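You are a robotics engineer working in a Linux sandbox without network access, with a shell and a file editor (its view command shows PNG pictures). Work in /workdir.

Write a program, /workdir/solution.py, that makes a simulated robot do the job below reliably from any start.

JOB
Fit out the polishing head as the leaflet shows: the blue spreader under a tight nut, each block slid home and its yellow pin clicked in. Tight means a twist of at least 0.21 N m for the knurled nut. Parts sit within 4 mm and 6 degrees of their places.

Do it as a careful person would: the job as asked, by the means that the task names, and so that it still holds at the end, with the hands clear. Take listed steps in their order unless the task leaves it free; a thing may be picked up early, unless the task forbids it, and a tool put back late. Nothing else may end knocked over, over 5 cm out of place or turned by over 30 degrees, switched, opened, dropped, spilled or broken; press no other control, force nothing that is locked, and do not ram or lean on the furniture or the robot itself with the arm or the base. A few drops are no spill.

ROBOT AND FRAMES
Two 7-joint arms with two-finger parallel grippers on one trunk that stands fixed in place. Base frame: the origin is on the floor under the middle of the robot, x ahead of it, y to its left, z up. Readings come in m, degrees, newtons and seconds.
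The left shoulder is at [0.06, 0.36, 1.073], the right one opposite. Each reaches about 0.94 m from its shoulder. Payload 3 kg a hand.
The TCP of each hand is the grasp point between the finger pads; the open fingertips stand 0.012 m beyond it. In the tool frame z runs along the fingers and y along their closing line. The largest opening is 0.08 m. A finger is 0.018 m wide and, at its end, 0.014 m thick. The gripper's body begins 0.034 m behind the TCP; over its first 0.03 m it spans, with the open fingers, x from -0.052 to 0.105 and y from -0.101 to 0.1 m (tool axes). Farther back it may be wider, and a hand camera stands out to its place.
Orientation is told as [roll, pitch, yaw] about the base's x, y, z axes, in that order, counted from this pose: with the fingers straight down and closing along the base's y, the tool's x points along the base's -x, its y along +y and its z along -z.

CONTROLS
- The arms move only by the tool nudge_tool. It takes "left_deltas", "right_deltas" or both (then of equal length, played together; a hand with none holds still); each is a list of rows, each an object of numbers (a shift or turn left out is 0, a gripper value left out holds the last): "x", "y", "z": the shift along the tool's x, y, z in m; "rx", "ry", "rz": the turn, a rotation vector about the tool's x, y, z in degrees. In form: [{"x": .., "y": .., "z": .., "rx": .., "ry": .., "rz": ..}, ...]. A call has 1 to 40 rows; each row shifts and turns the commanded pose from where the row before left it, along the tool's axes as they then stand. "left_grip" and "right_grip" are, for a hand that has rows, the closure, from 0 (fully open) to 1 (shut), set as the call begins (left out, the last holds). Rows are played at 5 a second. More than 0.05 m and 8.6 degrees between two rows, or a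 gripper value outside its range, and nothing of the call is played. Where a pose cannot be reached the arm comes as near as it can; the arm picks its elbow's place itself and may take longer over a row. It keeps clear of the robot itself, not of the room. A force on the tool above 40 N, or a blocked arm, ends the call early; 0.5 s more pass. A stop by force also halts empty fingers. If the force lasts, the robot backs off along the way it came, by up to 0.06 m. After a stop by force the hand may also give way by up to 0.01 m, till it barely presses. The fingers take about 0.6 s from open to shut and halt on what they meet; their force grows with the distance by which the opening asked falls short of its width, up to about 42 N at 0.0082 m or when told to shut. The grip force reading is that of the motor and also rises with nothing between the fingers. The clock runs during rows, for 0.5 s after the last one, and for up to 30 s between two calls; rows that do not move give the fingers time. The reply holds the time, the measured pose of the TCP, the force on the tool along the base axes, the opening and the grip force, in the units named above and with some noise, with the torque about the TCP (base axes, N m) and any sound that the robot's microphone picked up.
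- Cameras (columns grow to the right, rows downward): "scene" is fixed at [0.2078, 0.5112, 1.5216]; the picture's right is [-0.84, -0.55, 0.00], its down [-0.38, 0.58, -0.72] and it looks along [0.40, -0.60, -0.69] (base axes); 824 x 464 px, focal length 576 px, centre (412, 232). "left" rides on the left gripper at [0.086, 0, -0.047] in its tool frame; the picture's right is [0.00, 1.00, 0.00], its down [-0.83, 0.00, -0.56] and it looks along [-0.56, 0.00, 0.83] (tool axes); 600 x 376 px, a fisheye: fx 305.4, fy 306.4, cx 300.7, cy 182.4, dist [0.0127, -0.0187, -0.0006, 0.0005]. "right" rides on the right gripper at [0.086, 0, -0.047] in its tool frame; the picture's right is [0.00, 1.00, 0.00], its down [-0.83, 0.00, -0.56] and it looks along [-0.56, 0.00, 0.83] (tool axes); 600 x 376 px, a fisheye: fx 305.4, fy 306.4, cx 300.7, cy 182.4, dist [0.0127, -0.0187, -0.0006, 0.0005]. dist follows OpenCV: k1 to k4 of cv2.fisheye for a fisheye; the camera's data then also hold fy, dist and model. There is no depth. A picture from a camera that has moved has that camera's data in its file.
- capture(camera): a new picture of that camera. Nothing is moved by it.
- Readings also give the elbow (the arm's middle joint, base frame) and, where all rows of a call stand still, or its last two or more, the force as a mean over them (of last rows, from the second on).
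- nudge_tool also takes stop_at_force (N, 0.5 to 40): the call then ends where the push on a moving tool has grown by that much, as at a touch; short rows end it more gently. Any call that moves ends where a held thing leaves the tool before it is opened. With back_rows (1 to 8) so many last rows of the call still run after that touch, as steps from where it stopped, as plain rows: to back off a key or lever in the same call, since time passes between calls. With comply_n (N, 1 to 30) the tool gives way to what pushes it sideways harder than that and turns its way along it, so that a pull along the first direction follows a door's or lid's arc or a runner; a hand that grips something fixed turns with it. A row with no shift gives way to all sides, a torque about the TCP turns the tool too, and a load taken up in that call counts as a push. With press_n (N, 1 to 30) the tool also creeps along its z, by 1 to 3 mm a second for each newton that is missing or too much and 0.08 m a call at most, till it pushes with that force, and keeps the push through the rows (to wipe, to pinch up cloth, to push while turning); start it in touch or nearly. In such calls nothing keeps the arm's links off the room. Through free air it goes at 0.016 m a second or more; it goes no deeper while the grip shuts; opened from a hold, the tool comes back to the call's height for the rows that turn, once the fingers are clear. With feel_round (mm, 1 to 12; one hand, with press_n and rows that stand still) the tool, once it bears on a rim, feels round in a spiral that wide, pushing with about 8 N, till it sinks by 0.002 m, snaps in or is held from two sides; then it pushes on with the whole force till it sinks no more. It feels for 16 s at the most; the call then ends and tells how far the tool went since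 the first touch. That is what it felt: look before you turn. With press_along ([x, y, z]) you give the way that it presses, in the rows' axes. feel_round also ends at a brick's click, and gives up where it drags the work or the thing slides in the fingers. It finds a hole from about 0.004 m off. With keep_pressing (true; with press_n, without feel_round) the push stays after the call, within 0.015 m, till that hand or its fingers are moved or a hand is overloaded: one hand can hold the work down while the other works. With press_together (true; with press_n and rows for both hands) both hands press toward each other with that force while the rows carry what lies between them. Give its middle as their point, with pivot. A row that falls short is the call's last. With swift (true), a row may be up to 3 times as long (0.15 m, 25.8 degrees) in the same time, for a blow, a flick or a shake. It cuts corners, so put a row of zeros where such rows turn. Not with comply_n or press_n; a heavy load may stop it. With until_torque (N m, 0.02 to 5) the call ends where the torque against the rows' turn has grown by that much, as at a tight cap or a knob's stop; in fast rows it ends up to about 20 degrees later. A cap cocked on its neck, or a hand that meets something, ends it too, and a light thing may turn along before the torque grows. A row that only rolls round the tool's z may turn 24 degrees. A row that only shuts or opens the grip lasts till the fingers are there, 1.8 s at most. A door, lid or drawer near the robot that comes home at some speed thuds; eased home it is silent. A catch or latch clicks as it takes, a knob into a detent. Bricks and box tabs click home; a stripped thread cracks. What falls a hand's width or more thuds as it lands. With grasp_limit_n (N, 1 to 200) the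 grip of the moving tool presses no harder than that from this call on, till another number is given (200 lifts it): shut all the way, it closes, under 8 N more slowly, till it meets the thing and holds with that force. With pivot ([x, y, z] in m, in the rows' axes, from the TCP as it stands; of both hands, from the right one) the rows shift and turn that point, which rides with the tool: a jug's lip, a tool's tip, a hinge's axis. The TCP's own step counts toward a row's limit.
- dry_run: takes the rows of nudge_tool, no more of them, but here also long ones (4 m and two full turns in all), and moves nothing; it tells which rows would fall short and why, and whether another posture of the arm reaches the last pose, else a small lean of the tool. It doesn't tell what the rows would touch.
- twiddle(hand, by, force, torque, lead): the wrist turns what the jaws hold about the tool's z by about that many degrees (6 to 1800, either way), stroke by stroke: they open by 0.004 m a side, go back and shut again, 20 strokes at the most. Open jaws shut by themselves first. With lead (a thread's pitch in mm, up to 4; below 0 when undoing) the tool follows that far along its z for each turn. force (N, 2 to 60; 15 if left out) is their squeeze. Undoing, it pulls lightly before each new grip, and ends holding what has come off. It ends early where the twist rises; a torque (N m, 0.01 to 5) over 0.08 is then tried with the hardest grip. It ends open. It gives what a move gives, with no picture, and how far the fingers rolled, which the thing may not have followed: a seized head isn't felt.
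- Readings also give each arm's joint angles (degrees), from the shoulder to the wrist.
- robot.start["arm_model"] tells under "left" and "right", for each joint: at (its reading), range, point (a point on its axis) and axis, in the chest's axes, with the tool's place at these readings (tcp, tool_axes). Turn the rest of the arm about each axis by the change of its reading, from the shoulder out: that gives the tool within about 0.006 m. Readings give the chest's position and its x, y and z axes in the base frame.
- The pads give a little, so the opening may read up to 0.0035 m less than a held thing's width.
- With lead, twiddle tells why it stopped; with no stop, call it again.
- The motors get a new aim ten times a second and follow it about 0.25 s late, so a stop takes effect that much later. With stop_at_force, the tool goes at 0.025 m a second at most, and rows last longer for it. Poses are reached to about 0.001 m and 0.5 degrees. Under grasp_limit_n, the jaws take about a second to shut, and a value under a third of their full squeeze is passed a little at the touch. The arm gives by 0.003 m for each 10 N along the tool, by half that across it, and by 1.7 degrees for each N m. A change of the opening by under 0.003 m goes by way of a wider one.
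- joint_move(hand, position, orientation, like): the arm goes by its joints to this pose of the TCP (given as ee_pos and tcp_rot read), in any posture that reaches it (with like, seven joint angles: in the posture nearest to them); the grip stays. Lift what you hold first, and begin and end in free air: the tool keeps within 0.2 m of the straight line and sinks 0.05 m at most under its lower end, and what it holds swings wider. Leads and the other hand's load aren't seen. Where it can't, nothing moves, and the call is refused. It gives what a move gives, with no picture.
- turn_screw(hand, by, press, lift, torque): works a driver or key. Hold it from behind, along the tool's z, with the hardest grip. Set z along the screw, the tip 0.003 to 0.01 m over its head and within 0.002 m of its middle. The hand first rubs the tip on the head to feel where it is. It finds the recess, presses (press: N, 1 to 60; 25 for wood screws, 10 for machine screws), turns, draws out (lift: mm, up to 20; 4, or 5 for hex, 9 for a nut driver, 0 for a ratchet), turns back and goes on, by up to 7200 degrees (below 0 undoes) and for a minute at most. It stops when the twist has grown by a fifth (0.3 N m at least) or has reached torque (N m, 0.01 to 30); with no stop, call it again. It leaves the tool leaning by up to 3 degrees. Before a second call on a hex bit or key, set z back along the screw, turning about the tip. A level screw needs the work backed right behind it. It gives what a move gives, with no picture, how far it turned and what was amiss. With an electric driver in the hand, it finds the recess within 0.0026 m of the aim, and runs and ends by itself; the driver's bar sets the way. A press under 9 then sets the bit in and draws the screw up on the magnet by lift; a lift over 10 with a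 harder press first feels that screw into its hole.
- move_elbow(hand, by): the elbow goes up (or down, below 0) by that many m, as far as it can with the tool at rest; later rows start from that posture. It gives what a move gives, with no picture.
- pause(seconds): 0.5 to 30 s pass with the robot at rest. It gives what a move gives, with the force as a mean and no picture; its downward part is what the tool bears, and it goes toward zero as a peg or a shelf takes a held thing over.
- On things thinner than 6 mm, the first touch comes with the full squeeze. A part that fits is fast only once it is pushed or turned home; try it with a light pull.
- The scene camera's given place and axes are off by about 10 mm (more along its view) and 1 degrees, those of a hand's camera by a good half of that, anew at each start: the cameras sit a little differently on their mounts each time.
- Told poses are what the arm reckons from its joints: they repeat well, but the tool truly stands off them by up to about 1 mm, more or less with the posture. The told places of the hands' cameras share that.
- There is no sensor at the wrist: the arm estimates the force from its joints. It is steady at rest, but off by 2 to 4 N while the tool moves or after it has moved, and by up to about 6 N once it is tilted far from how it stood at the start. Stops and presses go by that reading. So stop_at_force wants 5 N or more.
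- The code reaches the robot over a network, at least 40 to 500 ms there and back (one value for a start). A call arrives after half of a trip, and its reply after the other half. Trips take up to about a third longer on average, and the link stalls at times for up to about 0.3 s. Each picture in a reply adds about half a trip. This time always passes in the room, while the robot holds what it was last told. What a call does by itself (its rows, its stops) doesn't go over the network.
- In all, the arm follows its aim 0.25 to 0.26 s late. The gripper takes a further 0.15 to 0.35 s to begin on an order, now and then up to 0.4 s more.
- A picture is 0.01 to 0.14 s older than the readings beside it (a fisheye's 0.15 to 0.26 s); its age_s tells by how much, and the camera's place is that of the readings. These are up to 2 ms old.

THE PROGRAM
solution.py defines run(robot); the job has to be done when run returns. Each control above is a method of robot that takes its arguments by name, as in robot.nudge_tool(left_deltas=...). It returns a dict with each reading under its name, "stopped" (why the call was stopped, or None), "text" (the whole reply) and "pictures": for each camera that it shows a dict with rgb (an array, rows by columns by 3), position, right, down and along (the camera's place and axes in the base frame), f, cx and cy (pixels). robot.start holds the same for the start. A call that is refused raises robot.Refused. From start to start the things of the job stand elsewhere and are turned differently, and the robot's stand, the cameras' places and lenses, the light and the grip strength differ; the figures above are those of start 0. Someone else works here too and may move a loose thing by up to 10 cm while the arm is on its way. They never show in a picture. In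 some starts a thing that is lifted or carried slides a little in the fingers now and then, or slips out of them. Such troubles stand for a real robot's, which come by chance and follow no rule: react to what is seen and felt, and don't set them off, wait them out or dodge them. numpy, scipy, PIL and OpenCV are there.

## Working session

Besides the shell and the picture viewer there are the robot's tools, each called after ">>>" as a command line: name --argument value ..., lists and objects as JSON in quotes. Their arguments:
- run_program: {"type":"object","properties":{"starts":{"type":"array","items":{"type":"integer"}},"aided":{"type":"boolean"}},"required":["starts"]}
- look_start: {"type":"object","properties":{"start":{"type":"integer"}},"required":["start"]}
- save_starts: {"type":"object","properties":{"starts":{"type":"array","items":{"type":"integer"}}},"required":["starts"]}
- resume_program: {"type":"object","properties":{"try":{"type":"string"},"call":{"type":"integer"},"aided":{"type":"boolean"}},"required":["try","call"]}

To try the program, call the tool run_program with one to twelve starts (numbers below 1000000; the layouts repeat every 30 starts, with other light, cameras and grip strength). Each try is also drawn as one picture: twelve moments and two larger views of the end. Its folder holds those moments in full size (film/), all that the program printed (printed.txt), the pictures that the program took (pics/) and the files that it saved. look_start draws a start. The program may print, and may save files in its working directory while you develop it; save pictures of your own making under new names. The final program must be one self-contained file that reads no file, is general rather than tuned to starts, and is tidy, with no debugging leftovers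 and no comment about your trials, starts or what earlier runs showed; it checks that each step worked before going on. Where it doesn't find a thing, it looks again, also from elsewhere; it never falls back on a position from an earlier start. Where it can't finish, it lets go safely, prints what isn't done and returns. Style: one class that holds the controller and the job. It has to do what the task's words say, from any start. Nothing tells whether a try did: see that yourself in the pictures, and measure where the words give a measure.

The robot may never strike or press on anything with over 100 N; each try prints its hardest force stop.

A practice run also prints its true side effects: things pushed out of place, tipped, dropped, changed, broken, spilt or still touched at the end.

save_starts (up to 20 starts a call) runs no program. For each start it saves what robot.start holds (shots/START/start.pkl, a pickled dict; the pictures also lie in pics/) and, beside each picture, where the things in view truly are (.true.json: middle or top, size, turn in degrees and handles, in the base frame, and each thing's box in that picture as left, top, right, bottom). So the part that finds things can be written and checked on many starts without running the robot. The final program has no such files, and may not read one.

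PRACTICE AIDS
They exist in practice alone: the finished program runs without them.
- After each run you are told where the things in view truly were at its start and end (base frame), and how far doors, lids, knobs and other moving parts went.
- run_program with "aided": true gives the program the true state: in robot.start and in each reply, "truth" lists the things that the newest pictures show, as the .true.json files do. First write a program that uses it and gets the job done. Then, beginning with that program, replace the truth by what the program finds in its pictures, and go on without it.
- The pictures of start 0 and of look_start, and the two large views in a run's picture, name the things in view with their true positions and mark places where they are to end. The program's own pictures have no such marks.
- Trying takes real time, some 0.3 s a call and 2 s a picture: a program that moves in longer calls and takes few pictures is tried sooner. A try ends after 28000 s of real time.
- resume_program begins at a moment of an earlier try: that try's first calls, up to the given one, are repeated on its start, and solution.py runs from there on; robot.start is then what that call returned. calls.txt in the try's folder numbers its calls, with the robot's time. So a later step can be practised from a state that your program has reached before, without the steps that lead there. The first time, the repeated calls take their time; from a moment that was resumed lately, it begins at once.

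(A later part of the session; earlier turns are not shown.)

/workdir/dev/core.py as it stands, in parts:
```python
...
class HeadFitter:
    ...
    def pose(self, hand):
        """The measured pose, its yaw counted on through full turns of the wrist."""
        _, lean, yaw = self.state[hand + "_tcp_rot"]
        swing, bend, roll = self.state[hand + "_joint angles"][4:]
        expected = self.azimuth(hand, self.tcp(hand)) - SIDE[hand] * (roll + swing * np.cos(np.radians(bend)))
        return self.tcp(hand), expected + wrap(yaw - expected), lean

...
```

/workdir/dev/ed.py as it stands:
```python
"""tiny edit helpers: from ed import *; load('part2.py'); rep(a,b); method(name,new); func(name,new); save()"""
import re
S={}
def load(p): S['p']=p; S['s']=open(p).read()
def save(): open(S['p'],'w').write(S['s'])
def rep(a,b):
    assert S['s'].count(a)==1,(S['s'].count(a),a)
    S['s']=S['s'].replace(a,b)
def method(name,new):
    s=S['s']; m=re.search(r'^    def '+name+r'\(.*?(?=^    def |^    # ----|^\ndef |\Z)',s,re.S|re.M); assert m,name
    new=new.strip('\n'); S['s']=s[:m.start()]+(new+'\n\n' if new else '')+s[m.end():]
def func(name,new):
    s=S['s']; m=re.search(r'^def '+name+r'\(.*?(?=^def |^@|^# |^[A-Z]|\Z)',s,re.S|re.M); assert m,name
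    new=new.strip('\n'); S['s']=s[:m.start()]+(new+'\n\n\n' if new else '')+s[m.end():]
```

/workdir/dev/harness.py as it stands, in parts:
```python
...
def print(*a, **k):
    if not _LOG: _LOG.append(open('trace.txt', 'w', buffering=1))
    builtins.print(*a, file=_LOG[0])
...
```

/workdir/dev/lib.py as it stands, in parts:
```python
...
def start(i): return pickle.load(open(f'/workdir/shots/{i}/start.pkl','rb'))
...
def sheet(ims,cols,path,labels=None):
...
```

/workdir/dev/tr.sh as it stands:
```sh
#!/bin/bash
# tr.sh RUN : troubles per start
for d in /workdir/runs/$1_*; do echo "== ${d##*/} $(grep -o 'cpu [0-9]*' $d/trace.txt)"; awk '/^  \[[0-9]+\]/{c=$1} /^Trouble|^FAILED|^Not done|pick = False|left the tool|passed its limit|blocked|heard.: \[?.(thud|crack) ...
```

```bash
cd /workdir/dev; cat > t20.py <<'EOF'
import pickle,glob,sys,numpy as np
from core import *
def toolpose(p):
    u,_,vt=np.linalg.svd(np.array([p['right'],p['down'],p['along']],float).T); C=u@vt
    M=np.array([[0,1,0],[-0.829,0,-0.559],[-0.559,0,0.829]]).T
    T=C@np.linalg.inv(M); return np.array(p['position'])-T@[0.086,0,-0.047],T
for d in sorted(glob.glob(f'/workdir/runs/{sys.argv[1]}_*')):
    L=pickle.load(open(d+'/log.pkl','rb')); out=[]
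    for i,e in enumerate(L):
        if e['tag'].endswith('lifted'):
            seq=[]
            for j in (i-1,i,i+1):
                if j>=len(L) or (j>i and not L[j]['tag'].endswith('bring')): continue
                t,T=toolpose(L[j]['pic'])
                c=[x for x in L[j]['truth'] if np.linalg.norm(np.array(x['centre'])-t)<0.04 and 'rack' not in x['name']]
                if not c: seq.append(None); continue
                x=min(c,key=lambda x:np.linalg.norm(np.array(x['centre'])-t))
                seq.append((x['name'],(np.array(x['centre'])-t)@T*1000,x['tilt'],j))
            if seq[0] is None: continue
            s=''
            for q in seq[1:]:
                if q is None: s+=' gone'
                else:
                    dd=q[1]-seq[0][1]
                    if np.abs(dd).max()>1.9 or q[2]>2: s+=f' #{q[3]} {np.round(dd,1)} t{q[2]}'
            out.append(seq[0][0].split()[1][0]+s+('' if len(seq)==3 else ' (no bring)'))
    print(d.split('/')[-1],' | '.join(out))
EOF
python3 t20.py 013
```

```text
013_start0 s #15 [ 0.5 -0.2  6.4] t0
013_start12 s | n | b #27 [-2.4 -1.2 -0.1] t1 | b | b | b | p | p #57 [-1.1 -2.7  0.1] t0 | p
013_start13 s | n #20 [ 0.8  0.7 10. ] t0 #21 [ 0.2  0.7 10.3] t1 | n | b | b | b | b #53 [ 2.  -0.   0.1] t1 | p | p | p
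013_start14 s | n | b | b | b | b | p | p | p | p
013_start15 n | b
013_start18 s | n | b (no bring) | b #34 [-0.6  2.7 -0.9] t0 | b (no bring) | b #47 [ 1.4  2.8 -0.4] t1 | b | b | p #65 [-3.6  1.5 -1. ] t1 | p #71 [-1.4  3.   0.4] t0 | p #77 [-2.9 -0.8  1. ] t1 | p
013_start2 n | b | b | b
013_start24 n | b | b | b | b | p | p | p
013_start3 s | n | b (no bring) | b | b | b | b | p | p #71 [-0.6  2.1 -0.3] t0 | p | p
013_start6 s | n | b | b | b | b | p | p | p | p
013_start7 s | n | b | b | b #44 [-2.7 -1.6 -0.1] t0 | b #50 [ 2.3 -0.  -0.6] t0 | p #56 [-0.3  2.5  0.3] t0 | p | p | p
013_start8 s | n | b | b | b | b | p | p | p #66 [ 2.   0.6 -0. ] t0 | p
```

```bash
cd /workdir/dev; cat > ms.py <<'EOF'
"""ms.py RUN "start:idx,idx start:idx" [cols] -> contact sheet over several starts"""
import sys,glob
from lib import *
ims,labels=[],[]
for item in sys.argv[2].split():
    st,ii=item.split(':'); L=pickle.load(open(f'/workdir/runs/{sys.argv[1]}_start{st}/log.pkl','rb'))
    for i in ii.split(','):
        k=int(i) if i[0]!='c' else next(j for j,e in enumerate(L) if int(e['tag'].split()[0][1:])>=int(i[1:]))
        ims.append(L[k]['pic']['rgb']); labels.append(f"s{st} #{k} {L[k]['tag']}")
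sheet(ims,int(sys.argv[3]) if len(sys.argv)>3 else 3,'/workdir/v/a.png',labels)
EOF
cat > w.sh <<'EOF'
#!/bin/bash
# w.sh RUN START from to : trace window by call number
awk -v a=$3 -v b=$4 '/^  \[[0-9]+\]/{c=substr($1,2)+0} c>=a&&c<=b' /workdir/runs/$1_start$2/trace.txt | sed -e 's/ e\[[^]]*\]//' -e 's/; the commanded pose[^{]*//' -e 's/(.* hand): the force on the tool changed by as much as was asked/force/' -e 's/stopped in row/row/' -e 's/deltas: //' -e 's/nudge //' -e 's/, / /g' | cut -c1-${5:-220}
EOF
chmod +x w.sh; python3 ms.py 013 "2:c26 24:c27,c30 7:c44,c47 6:c126 12:c258 24:c261,c286"; for x in "2 25 26" "24 27 30" "7 44 47" "6 123 126" "12 255 258" "24 260 261"; do ./w.sh 013 $x | grep "measure\|^> pick"; done
```

```text
    measure spreader [0.6905 0.1075 0.7194] y-25.0 s0.40
    measure spreader [0.7338 0.005  0.7188] y3.9 s0.52
    measure spreader [0.7339 0.0047 0.7195] y3.7 s0.12
    measure nut [ 0.7953 -0.0945  0.7193] y0.0 s1.00
    measure nut [ 0.7951 -0.0949  0.7199] y0.0 s0.37
    measure block [0.5602 0.2124 0.72  ] y71.0 s0.48
    measure block [0.5603 0.2155 0.7154] y67.4 s0.37
    measure pin [ 0.6334 -0.0683  0.7291] y0.0 s0.69
    measure pin [ 0.6332 -0.0683  0.7292] y0.0 s0.37
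    measure pin [ 0.5841 -0.1389  0.7278] y0.0 s0.42
```

View /workdir/v/a.png

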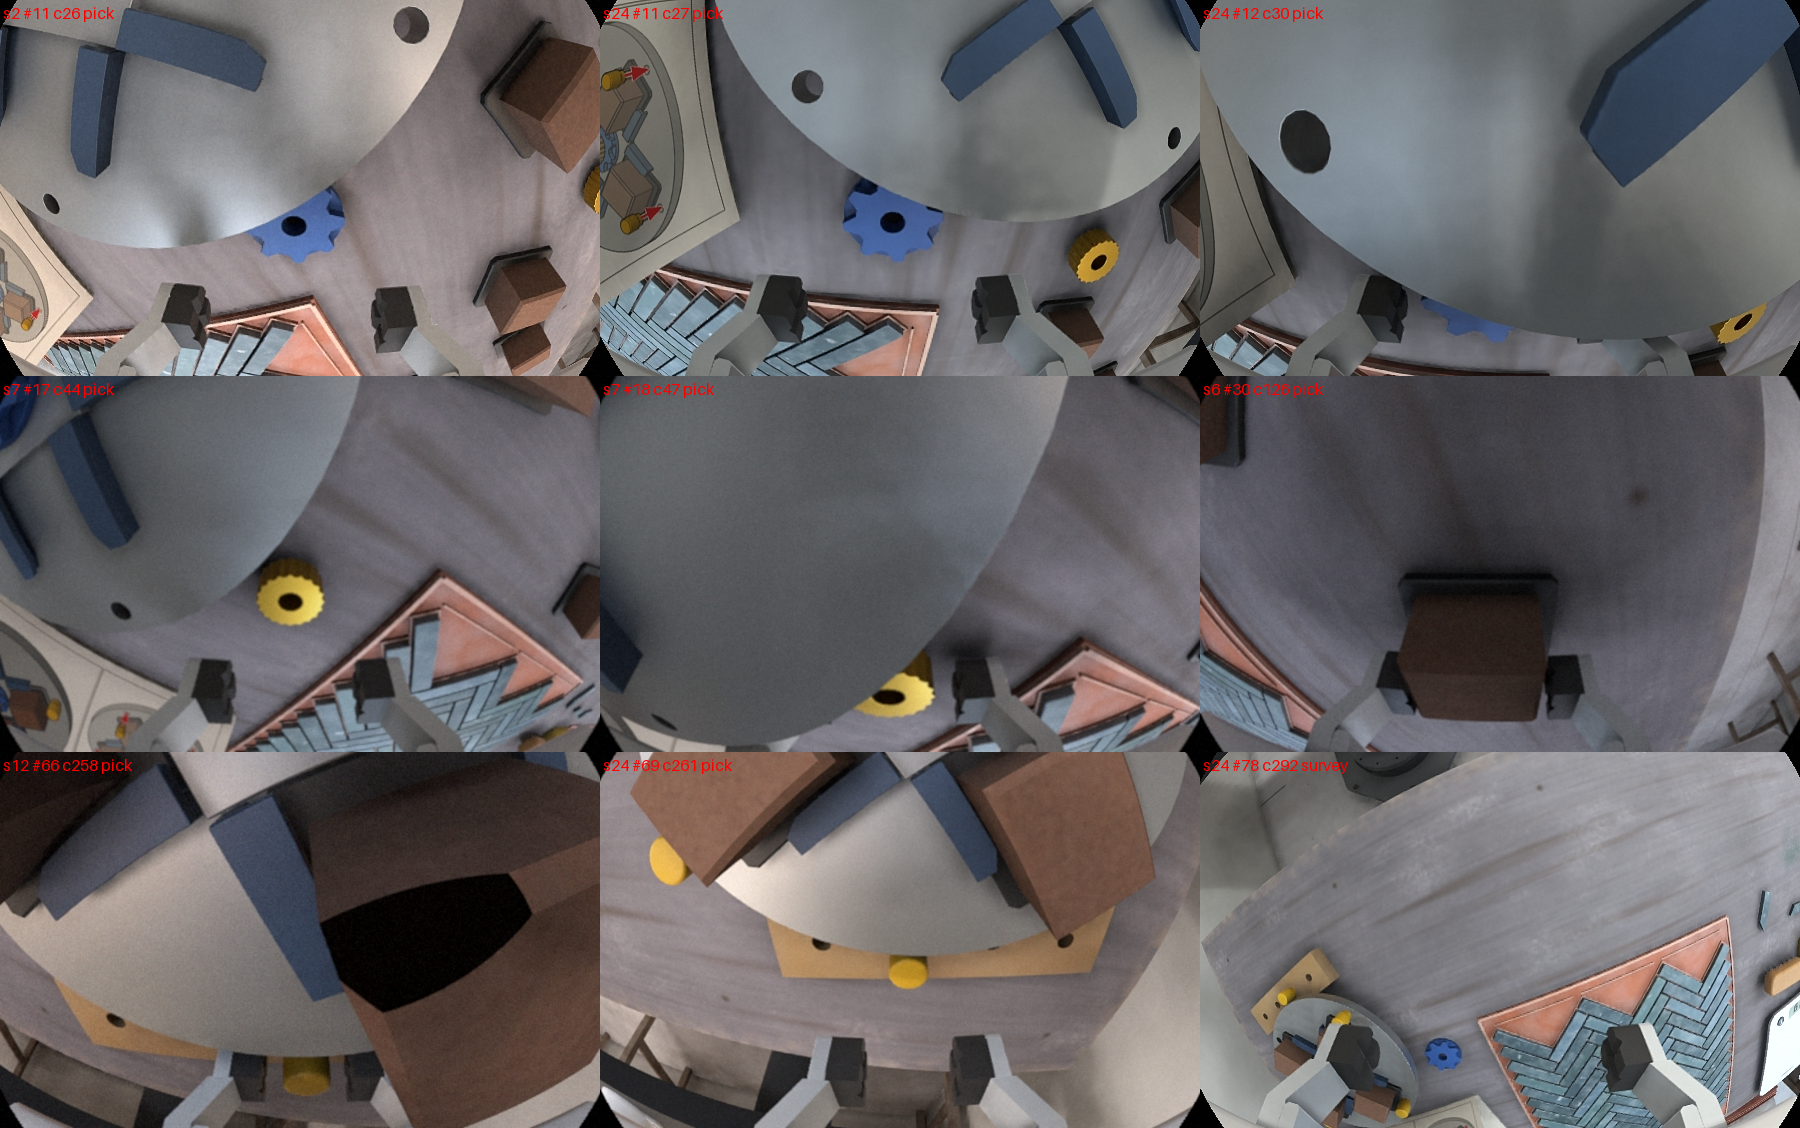

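```bash
cd /workdir/dev; echo S3; ./w.sh 013 3 212 222 330; echo S2; ./w.sh 013 2 157 175 200| grep -v "pic#"; echo S7;  ./w.sh 013 7 113 119;  ./w.sh 013 7 134 138; echo S15; ./w.sh 013 15 185 186 500
```

```text
S3
  [212] r {7} t377.4 [0.6474 -0.2579 0.7904] [0.0 20.1 40.0] F[1.3 -0.6 1.1] Tz-0.04 w0.0146 q[-16 47 32 98 -36 65 -6]  
< pick = True
  [213] pic#57 right
> fit_pin <pin@[ 0.6463 -0.258   0.7287] y0 right lean20 hold(0.0 0.025) w0.016 cost32 yaws 40>225 seat [ 0.8616 -0.1578  0.7507] final=True>
  [214] r {34} t385.1 [0.8614 -0.1579 0.8194] [0.3 20.4 -135.0] F[0.0 -0.1 0.0] Tz0.21 w0.0146 q[-17 80 57 58 -57 49 -195]  
  [215] pic#58 right
< slip = [ 2.09000e-02 -9.90000e-03 -1.64627e+01]
< head_error = [-0.      0.0006  0.    ]
  [216] r {2} t386.4 [0.8612 -0.1577 0.8064] [-0.1 20.0 -135.1] F[0.0 0.1 0.8] Tz0.13 w0.0146 q[-16 81 57 57 -57 49 -196]  
  [217] r {2} t387.4 [0.8613 -0.1576 0.8067] [-0.1 20.0 -135.1] F[0.0 0.3 0.6] Tz0.12 w0.0146 q[-16 81 57 57 -57 49 -196]  
  [218] r {2} t388.4 [0.8612 -0.1566 0.8055] [-0.1 20.0 -135.1] F[-0.5 0.0 0.5] Tz0.19 w0.0146 q[-16 81 57 57 -57 49 -196]  
< bring = ([ 0.8614 -0.1573  0.7897] 224.8453 20)
  [219] r {8 stop_at_force: 6.0} t390.1 [0.862 -0.1568 0.8029] [-0.1 20.0 -135.1] F[-0.8 0.5 0.5] Tz0.07 w0.0146 q[-16 81 56 56 -57 49 -196] STOP:row 5 force
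  [220] r {5 press_n: 20.0 feel_round: 3.0} t407.3 [0.8605 -0.1581 0.8008] [0.4 20.1 -134.9] F[0.4 -0.9 9.2] Tz0.11 w0.0146 q[-16 80 54 57 -55 47 -196]  {'the right tool went since the first touch': [-0.0011 -0.0014 -0.0019]}
! fit_pin: RuntimeError('the pin did not find its hole')
Trouble: the pin did not find its hole
> recover
  [221] r {4} t408.7 [0.8597 -0.1578 0.8252] [-0.3 20.1 -135.7] F[-0.2 -0.2 -1.7] Tz0.08 w0.0146 q[-17 78 55 59 -54 49 -195]  
  [222] r {34} t416.2 [0.6464 -0.2581 0.7987] [0.0 20.3 40.4] F[0.7 -1.5 1.5] Tz-0.06 w0.0146 q[-10 44 26 99 -30 63 -9]  
S2
  [157] r {20} t297.9 [0.39 -0.3589 1.0539] [0.0 0.2 -0.2] F[1.1 -1.0 -1.9] Tz-0.1 w0.0396 q[-45 -51 41 155 33 72 -28]  
  [158] l {15 grip: 0.425} t301.5 [0.5529 0.3311 0.7992] [0.1 0.2 13.0] F[-0.5 -0.9 -0.9] Tz0.11 w0.0458 q[-14 23 15 137 -16 22 28]  
    measure block [0.5526 0.3312 0.7194] y12.9 s1.00
  [160] l {2} t302.9 [0.5519 0.3307 0.7835] [0.1 0.2 13.0] F[-0.5 -1.0 -0.9] Tz0.12 w0.0458 q[-13 25 14 137 -17 20 29]  
  [161] l {8 stop_at_force: 7.0} t305.1 [0.5525 0.3311 0.7504] [-0.3 0.0 12.9] F[1.6 -0.2 -0.3] Tz-0.07 w0.0458 q[-12 30 12 135 -21 16 32]  
    measure block [0.5526 0.331  0.7192] y12.9 s0.79
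  [163] l {2} t306.4 [0.5529 0.3308 0.7486] [0.1 -0.2 13.0] F[0.9 0.4 -1.6] Tz0.02 w0.0458 q[-11 31 11 135 -22 16 32]  
  [164] l {2 grip: 1.0} t308.2 [0.5528 0.3307 0.7486] [0.0 -0.2 13.0] F[1.1 0.7 -1.3] Tz0.0 w0.0337 q[-11 31 11 135 -22 16 32]  
< slip = [ 1.6000e-03 -2.3000e-03  3.5236e+00]
  [166] l {7} t310.5 [0.5526 0.3306 0.7717] [0.1 -0.2 13.0] F[-0.1 0.1 -2.3] Tz-0.01 w0.0337 q[-13 27 13 136 -20 18 31]  
< pick = True
> fit_block <block@[0.5527 0.331  0.7194] y13 left lean0 hold(0.0 0.017) w0.034 cost4 yaws 13>-45 seat [0.6549 0.0141 0.7634] final=True>
  [168] l {16} t314.6 [0.6251 0.0433 0.8163] [0.0 0.0 -45.1] F[0.2 1.3 -1.6] Tz0.03 w0.0337 q[3 42 28 103 -28 42 1]  
< slip = [-0.002   0.002  -1.9407]
< head_error = [0.0006 0.0007 0.    ]
  [170] l {2} t315.9 [0.6263 0.0437 0.8048] [0.0 0.0 -45.1] F[-0.7 1.9 -1.8] Tz-0.01 w0.0337 q[4 43 27 103 -29 41 2]  
< bring = ([0.6267 0.0437 0.7926] -45.0573 0)
  [171] l {7 stop_at_force: 6.0} t318.0 [0.6263 0.0434 0.7925] [0.1 -0.2 -45.1] F[-1.2 0.6 2.3] Tz0.06 w0.0337 q[4 44 27 102 -29 40 2]  
  [172] l {2 grip: 0.525} t319.8 [0.6263 0.0434 0.7925] [0.1 -0.2 -45.0] F[-0.1 0.0 -1.1] Tz0.02 w0.0376 q[4 44 27 102 -29 40 2]  
  [173] l {2 grip: 1.0} t321.3 [0.6263 0.0434 0.7925] [0.1 -0.2 -45.0] F[-0.2 0.1 -1.0] Tz0.01 w0.0337 q[4 44 27 102 -29 40 2]  
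  [174] l {17 stop_at_force: 14.0} t323.4 [0.6371 0.0329 0.7927] [0.1 -0.3 -45.0] F[-0.2 1.5 -0.2] Tz-0.03 w0.0337 q[6 46 26 99 -29 42 2] STOP:row 7 force
! fit_block: RuntimeError('the block did not slide home')
Trouble: the block did not slide home
> recover
  [175] l {4} t324.7 [0.6345 0.0358 0.799] [0.0 1.1 -44.9] F[-0.3 0.0 3.4] Tz0.05 w0.0339 q[6 46 26 98 -28 44 1] STOP:row 4 (left hand): the force on the tool passed its limit at 41 N (the readings ar
! recover: RuntimeError('the left arm was stopped: row 4 (left hand): the force on the tool passed its limit at 41 N (the readings are from after the stop)
Traceback (most recent call last):
  File "solution.py" line 967 in fit
    fitters[seat.name](plan)
    ~~~~~~~~~~~~~~~~~~^^^^^^
  File "solution.py" line 1044 in g
    r = f(self *a **k)
  File "solution.py" line 894 in fit_block
    raise RuntimeError("the block did not slide home")
RuntimeError: the block did not slide home

During handling of the above exception another exception occurred:

Traceback (most recent call last):
  File "solution.py" line 1067 in run
    f.run()
    ~~~~~^^
  File "solution.py" line 992 in run
    self.fit(seat)
    ~~~~~~~~^^^^^^
  File "solution.py" line 973 in fit
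    self.recover()
    ~~~~~~~~~~~~^^
  File "solution.py" line 1044 in g
    r = f(self *a **k)
  File "solution.py" line 944 in recover
    self.rise(plan.hand 0.03)
    ~~~~~~~~~^^^^^^^^^^^^^^^^^
  File "solution.py" line 502 in rise
    self.glide(hand (tcp + height * UP yaw lean) step=0.012)
    ~~~~~~~~~~^^^^^^^^^^^^^^^^^^^^^^^^^^^^^^^^^^^^^^^^^^^^^^^^^^
  File "solution.py" line 482 in glide
    raise RuntimeError(f"the {hand} arm was stopped: {self.state['stopped']}")
RuntimeError: the left arm was stopped: row 4 (left hand): the force on the tool passed its limit at 41 N (the readings are from after the stop)
head [ 0.69511934 -0.02619738  0.76336469] 44.942722851328945 {'right': array([ 0.69511934 -0.02619738  0.76336469]) 'left': array([ 0.69590628 -0.02555179  0.76343383])} cpu 7.292212467
S7
  [113] r {20 until_torque: 0.35} t216.6 [0.7439 -0.2244 0.7907] [0.1 -0.1 -23.9] F[0.9 2.0 1.6] Tz-0.17 w0.0293 q[15 48 -5 90 5 42 32]  
  [114] r {2 grip: 0.5} t217.8 [0.7439 -0.2244 0.7907] [0.1 -0.1 -23.9] F[0.5 1.5 1.2] Tz-0.15 w0.0403 q[15 48 -5 90 5 42 32]  
  [115] r {9} t220.1 [0.7441 -0.2233 0.7906] [0.0 0.1 176.8] F[-0.7 1.7 3.0] Tz-0.25 w0.0403 q[-14 54 31 88 -34 48 -147]  
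  [116] r {2 grip: 0.7} t221.7 [0.7439 -0.2245 0.7906] [0.0 0.1 176.2] F[0.3 -0.7 2.5] Tz-0.16 w0.0293 q[-14 54 31 88 -34 48 -146]  
  [117] r {12 until_torque: 0.2} t223.8 [0.7451 -0.2238 0.7908] [0.0 -0.2 89.9] F[-2.5 2.1 3.2] Tz-0.07 w0.0288 q[-3 49 16 89 -18 44 -69] STOP:row 6 (right hand): the force on the tool passed its limit at 40 N (the readi
  [118] r {2 grip: 0.5} t224.9 [0.7451 -0.2238 0.7907] [0.0 -0.2 90.5] F[-0.9 2.7 1.7] Tz-0.06 w0.0398 q[-3 49 17 89 -18 44 -69]  
  [119] r {3} t226.1 [0.7451 -0.223 0.7907] [0.4 -0.5 35.3] F[-0.6 3.1 1.1] Tz-0.23 w0.0398 q[6 48 7 90 -7 42 -20]  
  [134] r {2 grip: 0.5} t259.2 [0.7452 -0.2252 0.7903] [0.1 0.2 -64.0] F[-1.2 2.4 3.4] Tz-0.12 w0.0403 q[21 49 -12 89 14 43 67]  
  [135] r {11} t262.0 [0.7449 -0.2242 0.7904] [-0.1 0.1 177.0] F[-0.9 3.4 6.4] Tz-0.19 w0.04 q[-15 54 32 88 -34 48 -147]  
  [136] r {2 grip: 0.7} t263.4 [0.7452 -0.2248 0.7905] [-0.1 0.1 176.7] F[-0.5 2.8 5.6] Tz-0.03 w0.029 q[-15 54 31 88 -34 48 -147]  
  [137] r {13 until_torque: 0.2} t264.4 [0.7456 -0.225 0.7905] [-0.1 0.0 156.1] F[1.2 2.5 3.0] Tz-0.03 w0.0295 q[-12 53 28 88 -31 47 -128] STOP:row 3 (right hand): the force on the tool passed its limit at 40 N (the read
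  [138] r {2 grip: 0.5} t265.8 [0.7456 -0.225 0.7904] [-0.1 0.0 156.1] F[0.5 3.0 1.9] Tz-0.08 w0.0405 q[-12 53 28 88 -31 47 -128]  
S15
  [185] pic#47 right
< head_error = [ 0.     -0.0007  0.    ]
    measure block [ 0.485  -0.0352  0.7625] y45.6 s0.97
< check = (<block@[ 0.485  -0.0352  0.7625] y45.6 s0.97> [ 0.4846 -0.0355  0.7625])
  [186] r {38} t382.6 [0.4218 -0.2481 0.9842] [-0.1 0.4 76.5] F[-0.5 1.0 0.0] Tz-0.14 w0.0399 q[-118 31 134 155 -29 52 -37] STOP:row 27 (right hand): the arm was blocked{'the right forearm leant on something up to 11 N': ''}
! survey: RuntimeError('the right arm was stopped: row 27 (right hand): the arm was blocked
Trouble: the right arm was stopped: row 27 (right hand): the arm was blocked
> recover
```

```bash
cd /workdir/dev; ./w.sh 013 7 60 150 | grep "until_torque" | sed 's/ q\[.*\]//' | cut -c1-170; echo; ./w.sh 013 3 203 211 | grep -v pic;  ./w.sh 013 15 1 186 | grep -o "^  \[[0-9]*\] r {[0-9]\{2\}.*" | sed 's/ F\[.*w0[.0-9]*//' | awk 'NR%2==0' | cut -c1-130; python3 ms.py 013 "3:c206,c211,c213,c215 2:c169 15:c185"
```

```text
  [73] r {4 until_torque: 0.2} t128.3 [0.7448 -0.224 0.8012] [0.1 0.1 -63.7] F[-1.4 -0.5 5.0] Tz-0.17 w0.0293  
  [77] r {12 until_torque: 0.2} t136.5 [0.7452 -0.2251 0.799] [0.2 -0.1 -63.9] F[-2.6 -0.9 2.1] Tz-0.01 w0.0293  
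  [81] r {12 until_torque: 0.2} t145.2 [0.7452 -0.2247 0.7977] [0.1 0.0 -64.0] F[0.7 -1.1 2.8] Tz0.03 w0.029  
  [85] r {12 until_torque: 0.2} t154.1 [0.7454 -0.225 0.797] [0.1 -0.3 -63.7] F[3.6 -3.1 1.6] Tz-0.19 w0.0288  
  [89] r {13 until_torque: 0.2} t163.5 [0.745 -0.2249 0.7954] [0.1 -0.2 -64.1] F[0.4 -0.6 5.0] Tz-0.03 w0.0288  
  [93] r {13 until_torque: 0.2} t172.6 [0.7451 -0.225 0.7943] [0.1 -0.2 -63.7] F[-1.7 -0.4 2.6] Tz-0.15 w0.0288  
  [97] r {13 until_torque: 0.2} t181.4 [0.7453 -0.2254 0.7927] [0.2 -0.1 -64.4] F[4.4 -2.7 1.1] Tz-0.07 w0.0288  
  [101] r {13 until_torque: 0.2} t190.9 [0.7453 -0.2249 0.7922] [0.1 -0.2 -63.7] F[0.4 -0.4 3.7] Tz-0.22 w0.0288  
  [105] r {12 until_torque: 0.2} t200.7 [0.7445 -0.2235 0.7904] [0.1 -0.1 -63.5] F[-1.4 1.4 2.3] Tz-0.01 w0.0293  
  [109] r {13 until_torque: 0.2} t207.4 [0.744 -0.2243 0.7904] [-0.1 0.0 147.3] F[-1.6 0.0 2.7] Tz0.01 w0.0293 STOP:row 3 (right hand): the torque grew by the amount aske
  [113] r {20 until_torque: 0.35} t216.6 [0.7439 -0.2244 0.7907] [0.1 -0.1 -23.9] F[0.9 2.0 1.6] Tz-0.17 w0.0293  
  [117] r {12 until_torque: 0.2} t223.8 [0.7451 -0.2238 0.7908] [0.0 -0.2 89.9] F[-2.5 2.1 3.2] Tz-0.07 w0.0288 STOP:row 6 (right hand): the force on the tool passed its 
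  [121] r {20 until_torque: 0.35} t232.8 [0.7446 -0.2247 0.7906] [0.1 0.0 -23.9] F[0.6 2.0 2.0] Tz-0.09 w0.0295  
  [125] r {12 until_torque: 0.2} t238.5 [0.7447 -0.2247 0.7907] [-0.1 -0.2 173.5] F[-3.6 -0.4 3.7] Tz-0.01 w0.0295 STOP:row 2 (right hand): the torque grew by the amount 
  [129] r {20 until_torque: 0.35} t248.4 [0.7451 -0.2247 0.7908] [0.1 0.0 -23.9] F[1.0 3.0 1.1] Tz-0.24 w0.0295  
  [133] r {13 until_torque: 0.2} t258.1 [0.7453 -0.2252 0.7904] [0.1 0.2 -63.9] F[-2.2 3.0 3.1] Tz0.0 w0.029  
  [137] r {13 until_torque: 0.2} t264.4 [0.7456 -0.225 0.7905] [-0.1 0.0 156.1] F[1.2 2.5 3.0] Tz-0.03 w0.0295 STOP:row 3 (right hand): the force on the tool passed its l
  [141] r {20 until_torque: 0.35} t272.6 [0.7457 -0.2249 0.7904] [0.1 -0.1 -4.0] F[-0.8 2.9 1.3] Tz0.03 w0.029 STOP:row 15 (right hand): the torque grew by the amount ask

< head_error = [ 0.0001 -0.0002  0.    ]
    measure block [ 0.7541 -0.2653  0.7637] y224.3 s0.99
< check = (<block@[ 0.7541 -0.2653  0.7637] y224.3 s0.99> [ 0.7546 -0.2645  0.7637])
  [204] r {9 grip: 0.65} t369.0 [0.6466 -0.2579 0.8184] [0.0 20.1 40.0] F[0.5 -0.3 1.9] Tz0.05 w0.0278 q[-16 44 33 99 -34 67 -7]  
    measure pin [ 0.6466 -0.2591  0.7287] y0.0 s0.99
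  [206] r {2} t370.3 [0.6466 -0.2591 0.8034] [0.0 20.1 40.0] F[0.9 -1.6 2.1] Tz0.0 w0.0278 q[-16 45 32 99 -35 66 -6]  
  [207] r {8 stop_at_force: 7.0} t372.5 [0.6467 -0.259 0.7699] [0.0 20.0 40.0] F[2.2 -1.3 3.4] Tz0.06 w0.0278 q[-14 49 30 98 -37 63 -6]  
    measure pin [ 0.6478 -0.2581  0.726 ] y0.0 s0.81
  [209] r {2} t373.8 [0.6479 -0.2581 0.7678] [0.0 20.1 40.0] F[2.5 -1.4 3.4] Tz0.06 w0.0278 q[-14 49 30 97 -37 63 -5]  
  [210] r {2 grip: 1.0} t375.2 [0.648 -0.2581 0.7677] [0.0 20.1 40.0] F[2.6 -1.6 3.2] Tz0.06 w0.0146 q[-14 49 30 97 -37 63 -5]  
< slip = [-7.1000e-03  5.1000e-03  5.1506e+00]
  [8] r {13 grip: 0.0} t15.0 [0.4487 -0.0697 0.8555] [0.1 0.1 46.5] q[17 13 19 140 -9 28 -4]  
  [12] r {13 grip: 0.0} t22.2 [0.4377 -0.0785 0.8807] [-0.2 7.8 -153.4] q[-2 7 37 148 -15 20 -159]  
  [34] r {13 grip: 0.0} t74.4 [0.3333 -0.0864 0.9408] [-0.1 19.9 44.9] q[-27 -15 72 142 14 64 -12]  
  [46] r {14} t98.0 [0.3903 -0.3608 1.0526] [0.1 -0.1 0.1] q[-37 -47 34 156 26 67 -23]  
  [66] r {14 grip: 0.0} t138.4 [0.2843 -0.1575 0.8615] [0.1 20.1 41.8] q[-34 -31 84 158 38 56 -29]  
  [72] r {21 grip: 0.475} t157.7 [0.3568 0.2834 0.7838] [-0.1 -0.2 60.0] q[47 53 22 85 -25 46 19]  
  [92] r {11} t184.3 [0.4454 -0.074 0.7984] [0.1 -0.2 -157.7] q[-14 30 45 137 -48 29 -132]  
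  [96] r {10} t193.3 [0.4455 -0.0749 0.7978] [0.1 0.0 -158.1] q[-15 31 45 137 -49 29 -131]  
  [100] r {11} t203.1 [0.4455 -0.0747 0.7965] [-0.3 -0.1 -157.8] q[-14 31 44 137 -48 28 -132]  
  [106] r {20 until_torque: 0.35} t216.3 [0.4452 -0.0751 0.7957] [0.2 -0.1 1.2] q[28 21 8 140 -8 19 41]  
  [112] r {10} t229.4 [0.4454 -0.0748 0.7953] [-0.3 -0.1 -158.1] q[-13 30 43 137 -47 28 -132]  
  [118] r {20 until_torque: 0.35} t243.9 [0.4452 -0.075 0.7946] [0.1 0.2 1.5] q[29 21 7 140 -7 19 40]  
  [124] r {11} t256.6 [0.4451 -0.0752 0.7932] [-0.1 0.1 -158.0] q[-12 30 42 137 -47 27 -132]  
  [130] r {20 until_torque: 0.35} t272.3 [0.4454 -0.0751 0.7925] [0.0 0.0 1.6] q[30 21 6 140 -7 19 40]  
  [138] r {20 until_torque: 0.35} t286.8 [0.4452 -0.0751 0.7919] [0.0 -0.3 47.3] q[20 22 14 140 -16 19 1] STOP:row 7 (right hand):
  [148] r {13 grip: 0.0} t307.4 [0.3332 -0.0861 0.9407] [0.2 20.0 45.3] q[19 -5 26 143 3 62 -2]  
  [160] r {14} t331.2 [0.3893 -0.3606 1.0528] [0.0 -0.1 -0.1] q[-5 -39 4 158 3 62 -3]  
  [174] r {28} t361.4 [0.5136 -0.0047 0.8146] [0.0 0.1 -134.7] q[-13 45 52 118 -52 44 -154]  
  [186] r {38} t382.6 [0.4218 -0.2481 0.9842] [-0.1 0.4 76.5] q[-118 31 134 155 -29 52 -37] STOP:row 27 (right hand): the arm was 
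```

View /workdir/v/a.png

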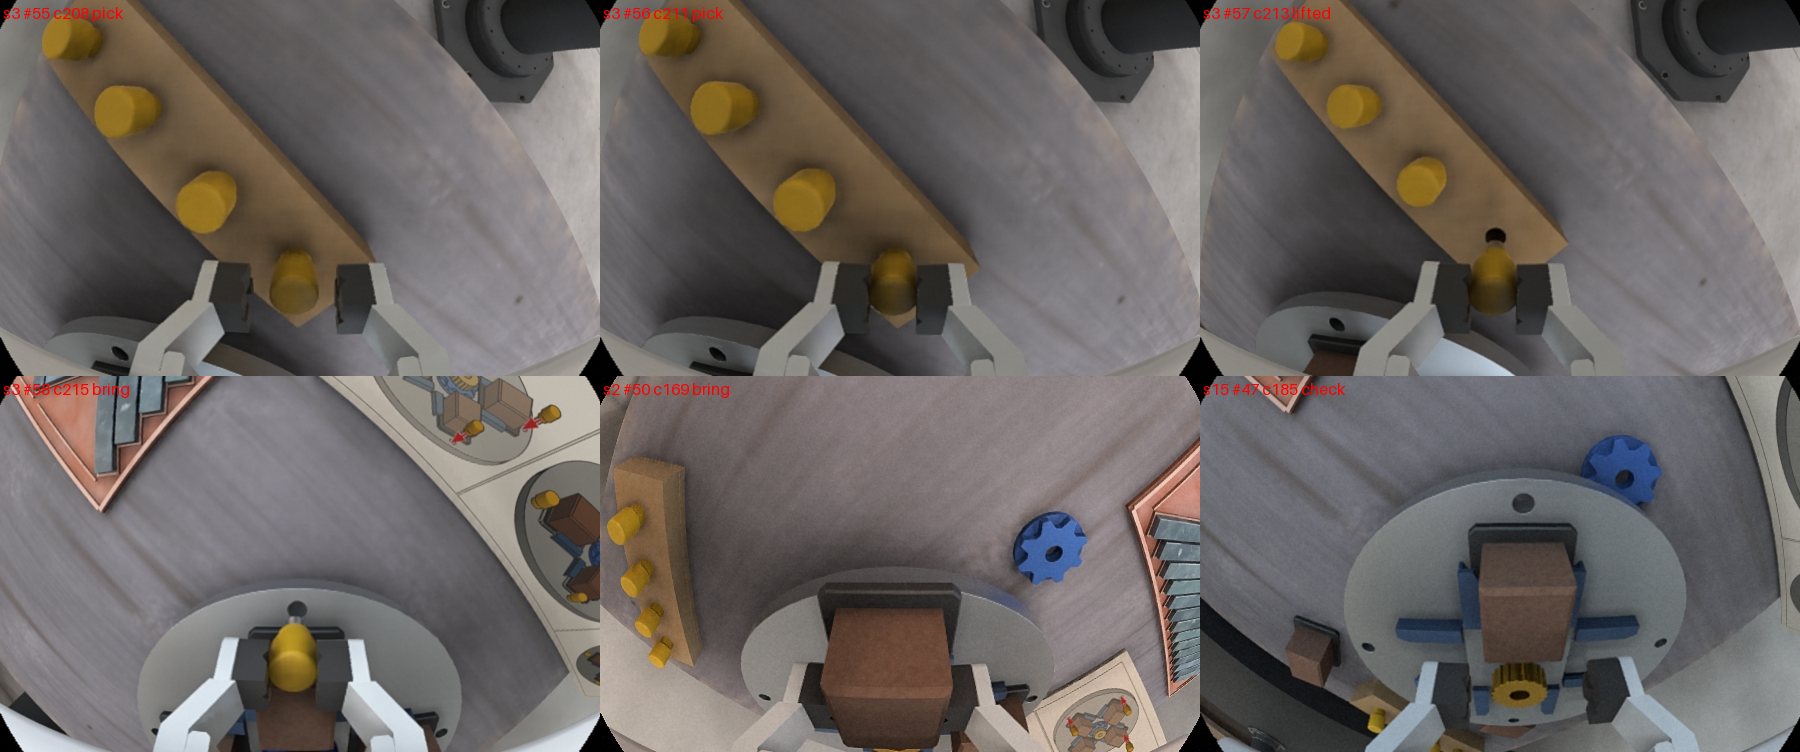

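```bash
cd /workdir/dev
grep -h "^  \[18[2-7]\] nudge" ../runs/013_start15/trace.txt | cut -c1-330; python3 - <<'EOF'
import re,glob,numpy as np
for d in sorted(glob.glob('/workdir/runs/013_*')):
    E={'r':[],'l':[]}
    for l in open(d+'/trace.txt'):
        m=re.search(r'\] \w+ ([rl]) .* t[\d.]+ (\[.*?\]) .*q(\[.*?\]) e(\[.*?\])',l)
        if m: E[m[1]].append(eval(m[2])+eval(m[3])+eval(m[4]))
    s=d[-8:]
    for h in 'rl':
        a=np.array(E[h]); s+=f' | {h} q1 {a[:,3].min():.0f}..{a[:,3].max():.0f} q3 {a[:,5].min():.0f}..{a[:,5].max():.0f} q4max {a[:,6].max():.0f} q6min {a[:,8].min():.0f} ey {a[:,11].min():.2f}..{a[:,11].max():.2f} ez {a[:,12].min():.2f}'
    print(s)
import pickle
for i in range(0,40,1): print(pickle.load(open(f'/workdir/shots/{i}/start.pkl','rb'))['right_grasp_force'],end=' ')
EOF
```

```text
  [182] nudge r {deltas: 17, stop_at_force: 14.0} t373.3 [0.486, -0.0348, 0.7923] [-0.1, 0.4, -135.0] F[1.5, 1.4, 2.4] Tz-0.03 w0.0338 q[-16, 43, 50, 125, -56, 38, -151] e[0.32, -0.37, 1.27] STOP:stopped in row 16 (right hand): the force on the tool changed by as much as was asked; the commanded pose now  
  [183] nudge r {deltas: 2, grip: 0.5} t374.8 [0.4858, -0.0352, 0.7906] [-0.1, 0.4, -134.5] F[-0.6, 0.3, -0.6] Tz-0.08 w0.0399 q[-16, 43, 50, 125, -56, 38, -151] e[0.32, -0.37, 1.27]  
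  [184] nudge r {deltas: 5} t376.4 [0.4856, -0.0346, 0.83] [0.2, 0.1, -134.5] F[0.4, -0.4, 0.8] Tz0.0 w0.0399 q[-20, 38, 55, 127, -51, 41, -154] e[0.3, -0.37, 1.29]  
  [186] nudge r {deltas: 38} t382.6 [0.4218, -0.2481, 0.9842] [-0.1, 0.4, 76.5] F[-0.5, 1.0, 0.0] Tz-0.14 w0.0399 q[-118, 31, 134, 155, -29, 52, -37] e[0.06, -0.49, 1.37] STOP:stopped in row 27 (right hand): the arm was blocked; the commanded pose is now the measured one {'the right forearm leant on something, up to 11 N': ''}
  [187] nudge r {deltas: 13} t384.4 [0.4207, -0.2505, 0.9852] [-0.1, 0.7, 75.1] F[0.6, 0.0, -0.9] Tz-0.02 w0.0399 q[-121, 30, 137, 155, -26, 52, -38] e[0.05, -0.48, 1.38] STOP:stopped in row 2 (right hand): the arm was blocked (forearm on something outside); the commanded pose is now t {'the right forearm leant on something, up 
3_start0 | r q1 -27..20 q3 -5..35 q4max 157 q6min 39 ey -0.38..-0.26 ez 1.19 | l q1 -34..44 q3 -31..30 q4max 148 q6min 55 ey 0.16..0.39 ez 1.15
_start12 | r q1 -137..30 q3 -5..141 q4max 157 q6min 42 ey -0.33..-0.08 ez 1.05 | l q1 -59..30 q3 -17..44 q4max 148 q6min 25 ey 0.19..0.44 ez 1.09
_start13 | r q1 -29..27 q3 -3..50 q4max 157 q6min 29 ey -0.37..-0.19 ez 1.02 | l q1 -41..28 q3 -21..49 q4max 148 q6min 22 ey 0.21..0.40 ez 1.05
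_start14 | r q1 -29..39 q3 -2..53 q4max 157 q6min 17 ey -0.41..-0.16 ez 1.11 | l q1 -43..39 q3 -23..37 q4max 148 q6min 25 ey 0.15..0.40 ez 1.09
_start15 | r q1 -144..49 q3 -1..151 q4max 160 q6min 18 ey -0.49..-0.11 ez 1.17 | l q1 -72..40 q3 -20..65 q4max 152 q6min 33 ey 0.20..0.36 ez 1.25
_start18 | r q1 -144..28 q3 -3..164 q4max 157 q6min 43 ey -0.37..-0.07 ez 1.09 | l q1 -27..44 q3 -39..39 q4max 147 q6min 18 ey 0.14..0.41 ez 1.13
3_start2 | r q1 -45..31 q3 -3..48 q4max 157 q6min 43 ey -0.35..-0.17 ez 1.13 | l q1 -41..34 q3 -18..38 q4max 147 q6min 12 ey 0.19..0.39 ez 1.13
_start24 | r q1 -42..32 q3 -10..64 q4max 157 q6min 23 ey -0.44..-0.18 ez 1.07 | l q1 -28..37 q3 -19..36 q4max 148 q6min 42 ey 0.18..0.36 ez 1.14
3_start3 | r q1 -150..16 q3 -4..140 q4max 157 q6min 37 ey -0.56..-0.14 ez 1.05 | l q1 -67..41 q3 -22..42 q4max 148 q6min 57 ey 0.17..0.37 ez 1.07
3_start6 | r q1 -33..34 q3 -1..55 q4max 157 q6min 16 ey -0.43..-0.15 ez 1.12 | l q1 -44..42 q3 -24..34 q4max 148 q6min 58 ey 0.16..0.37 ez 1.18
3_start7 | r q1 -32..38 q3 -15..45 q4max 158 q6min 20 ey -0.41..-0.17 ez 1.07 | l q1 -39..46 q3 -28..31 q4max 148 q6min 57 ey 0.15..0.38 ez 1.11
3_start8 | r q1 -40..28 q3 -5..64 q4max 157 q6min 24 ey -0.44..-0.16 ez 1.09 | l q1 -20..37 q3 -21..35 q4max 147 q6min 58 ey 0.18..0.36 ez 1.18
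0.0 0.0 0.1 0.1 0.0 0.2 0.0 0.1 0.1 0.0 0.0 0.1 0.1 0.1 0.1 0.0 0.0 0.1 0.0 0.2 0.0 0.1 0.1 0.0 0.1 0.0 0.1 0.1 0.0 0.0 0.0 0.2 0.0 0.2 0.1 0.1 0.1 0.0 0.0 0.0 
```

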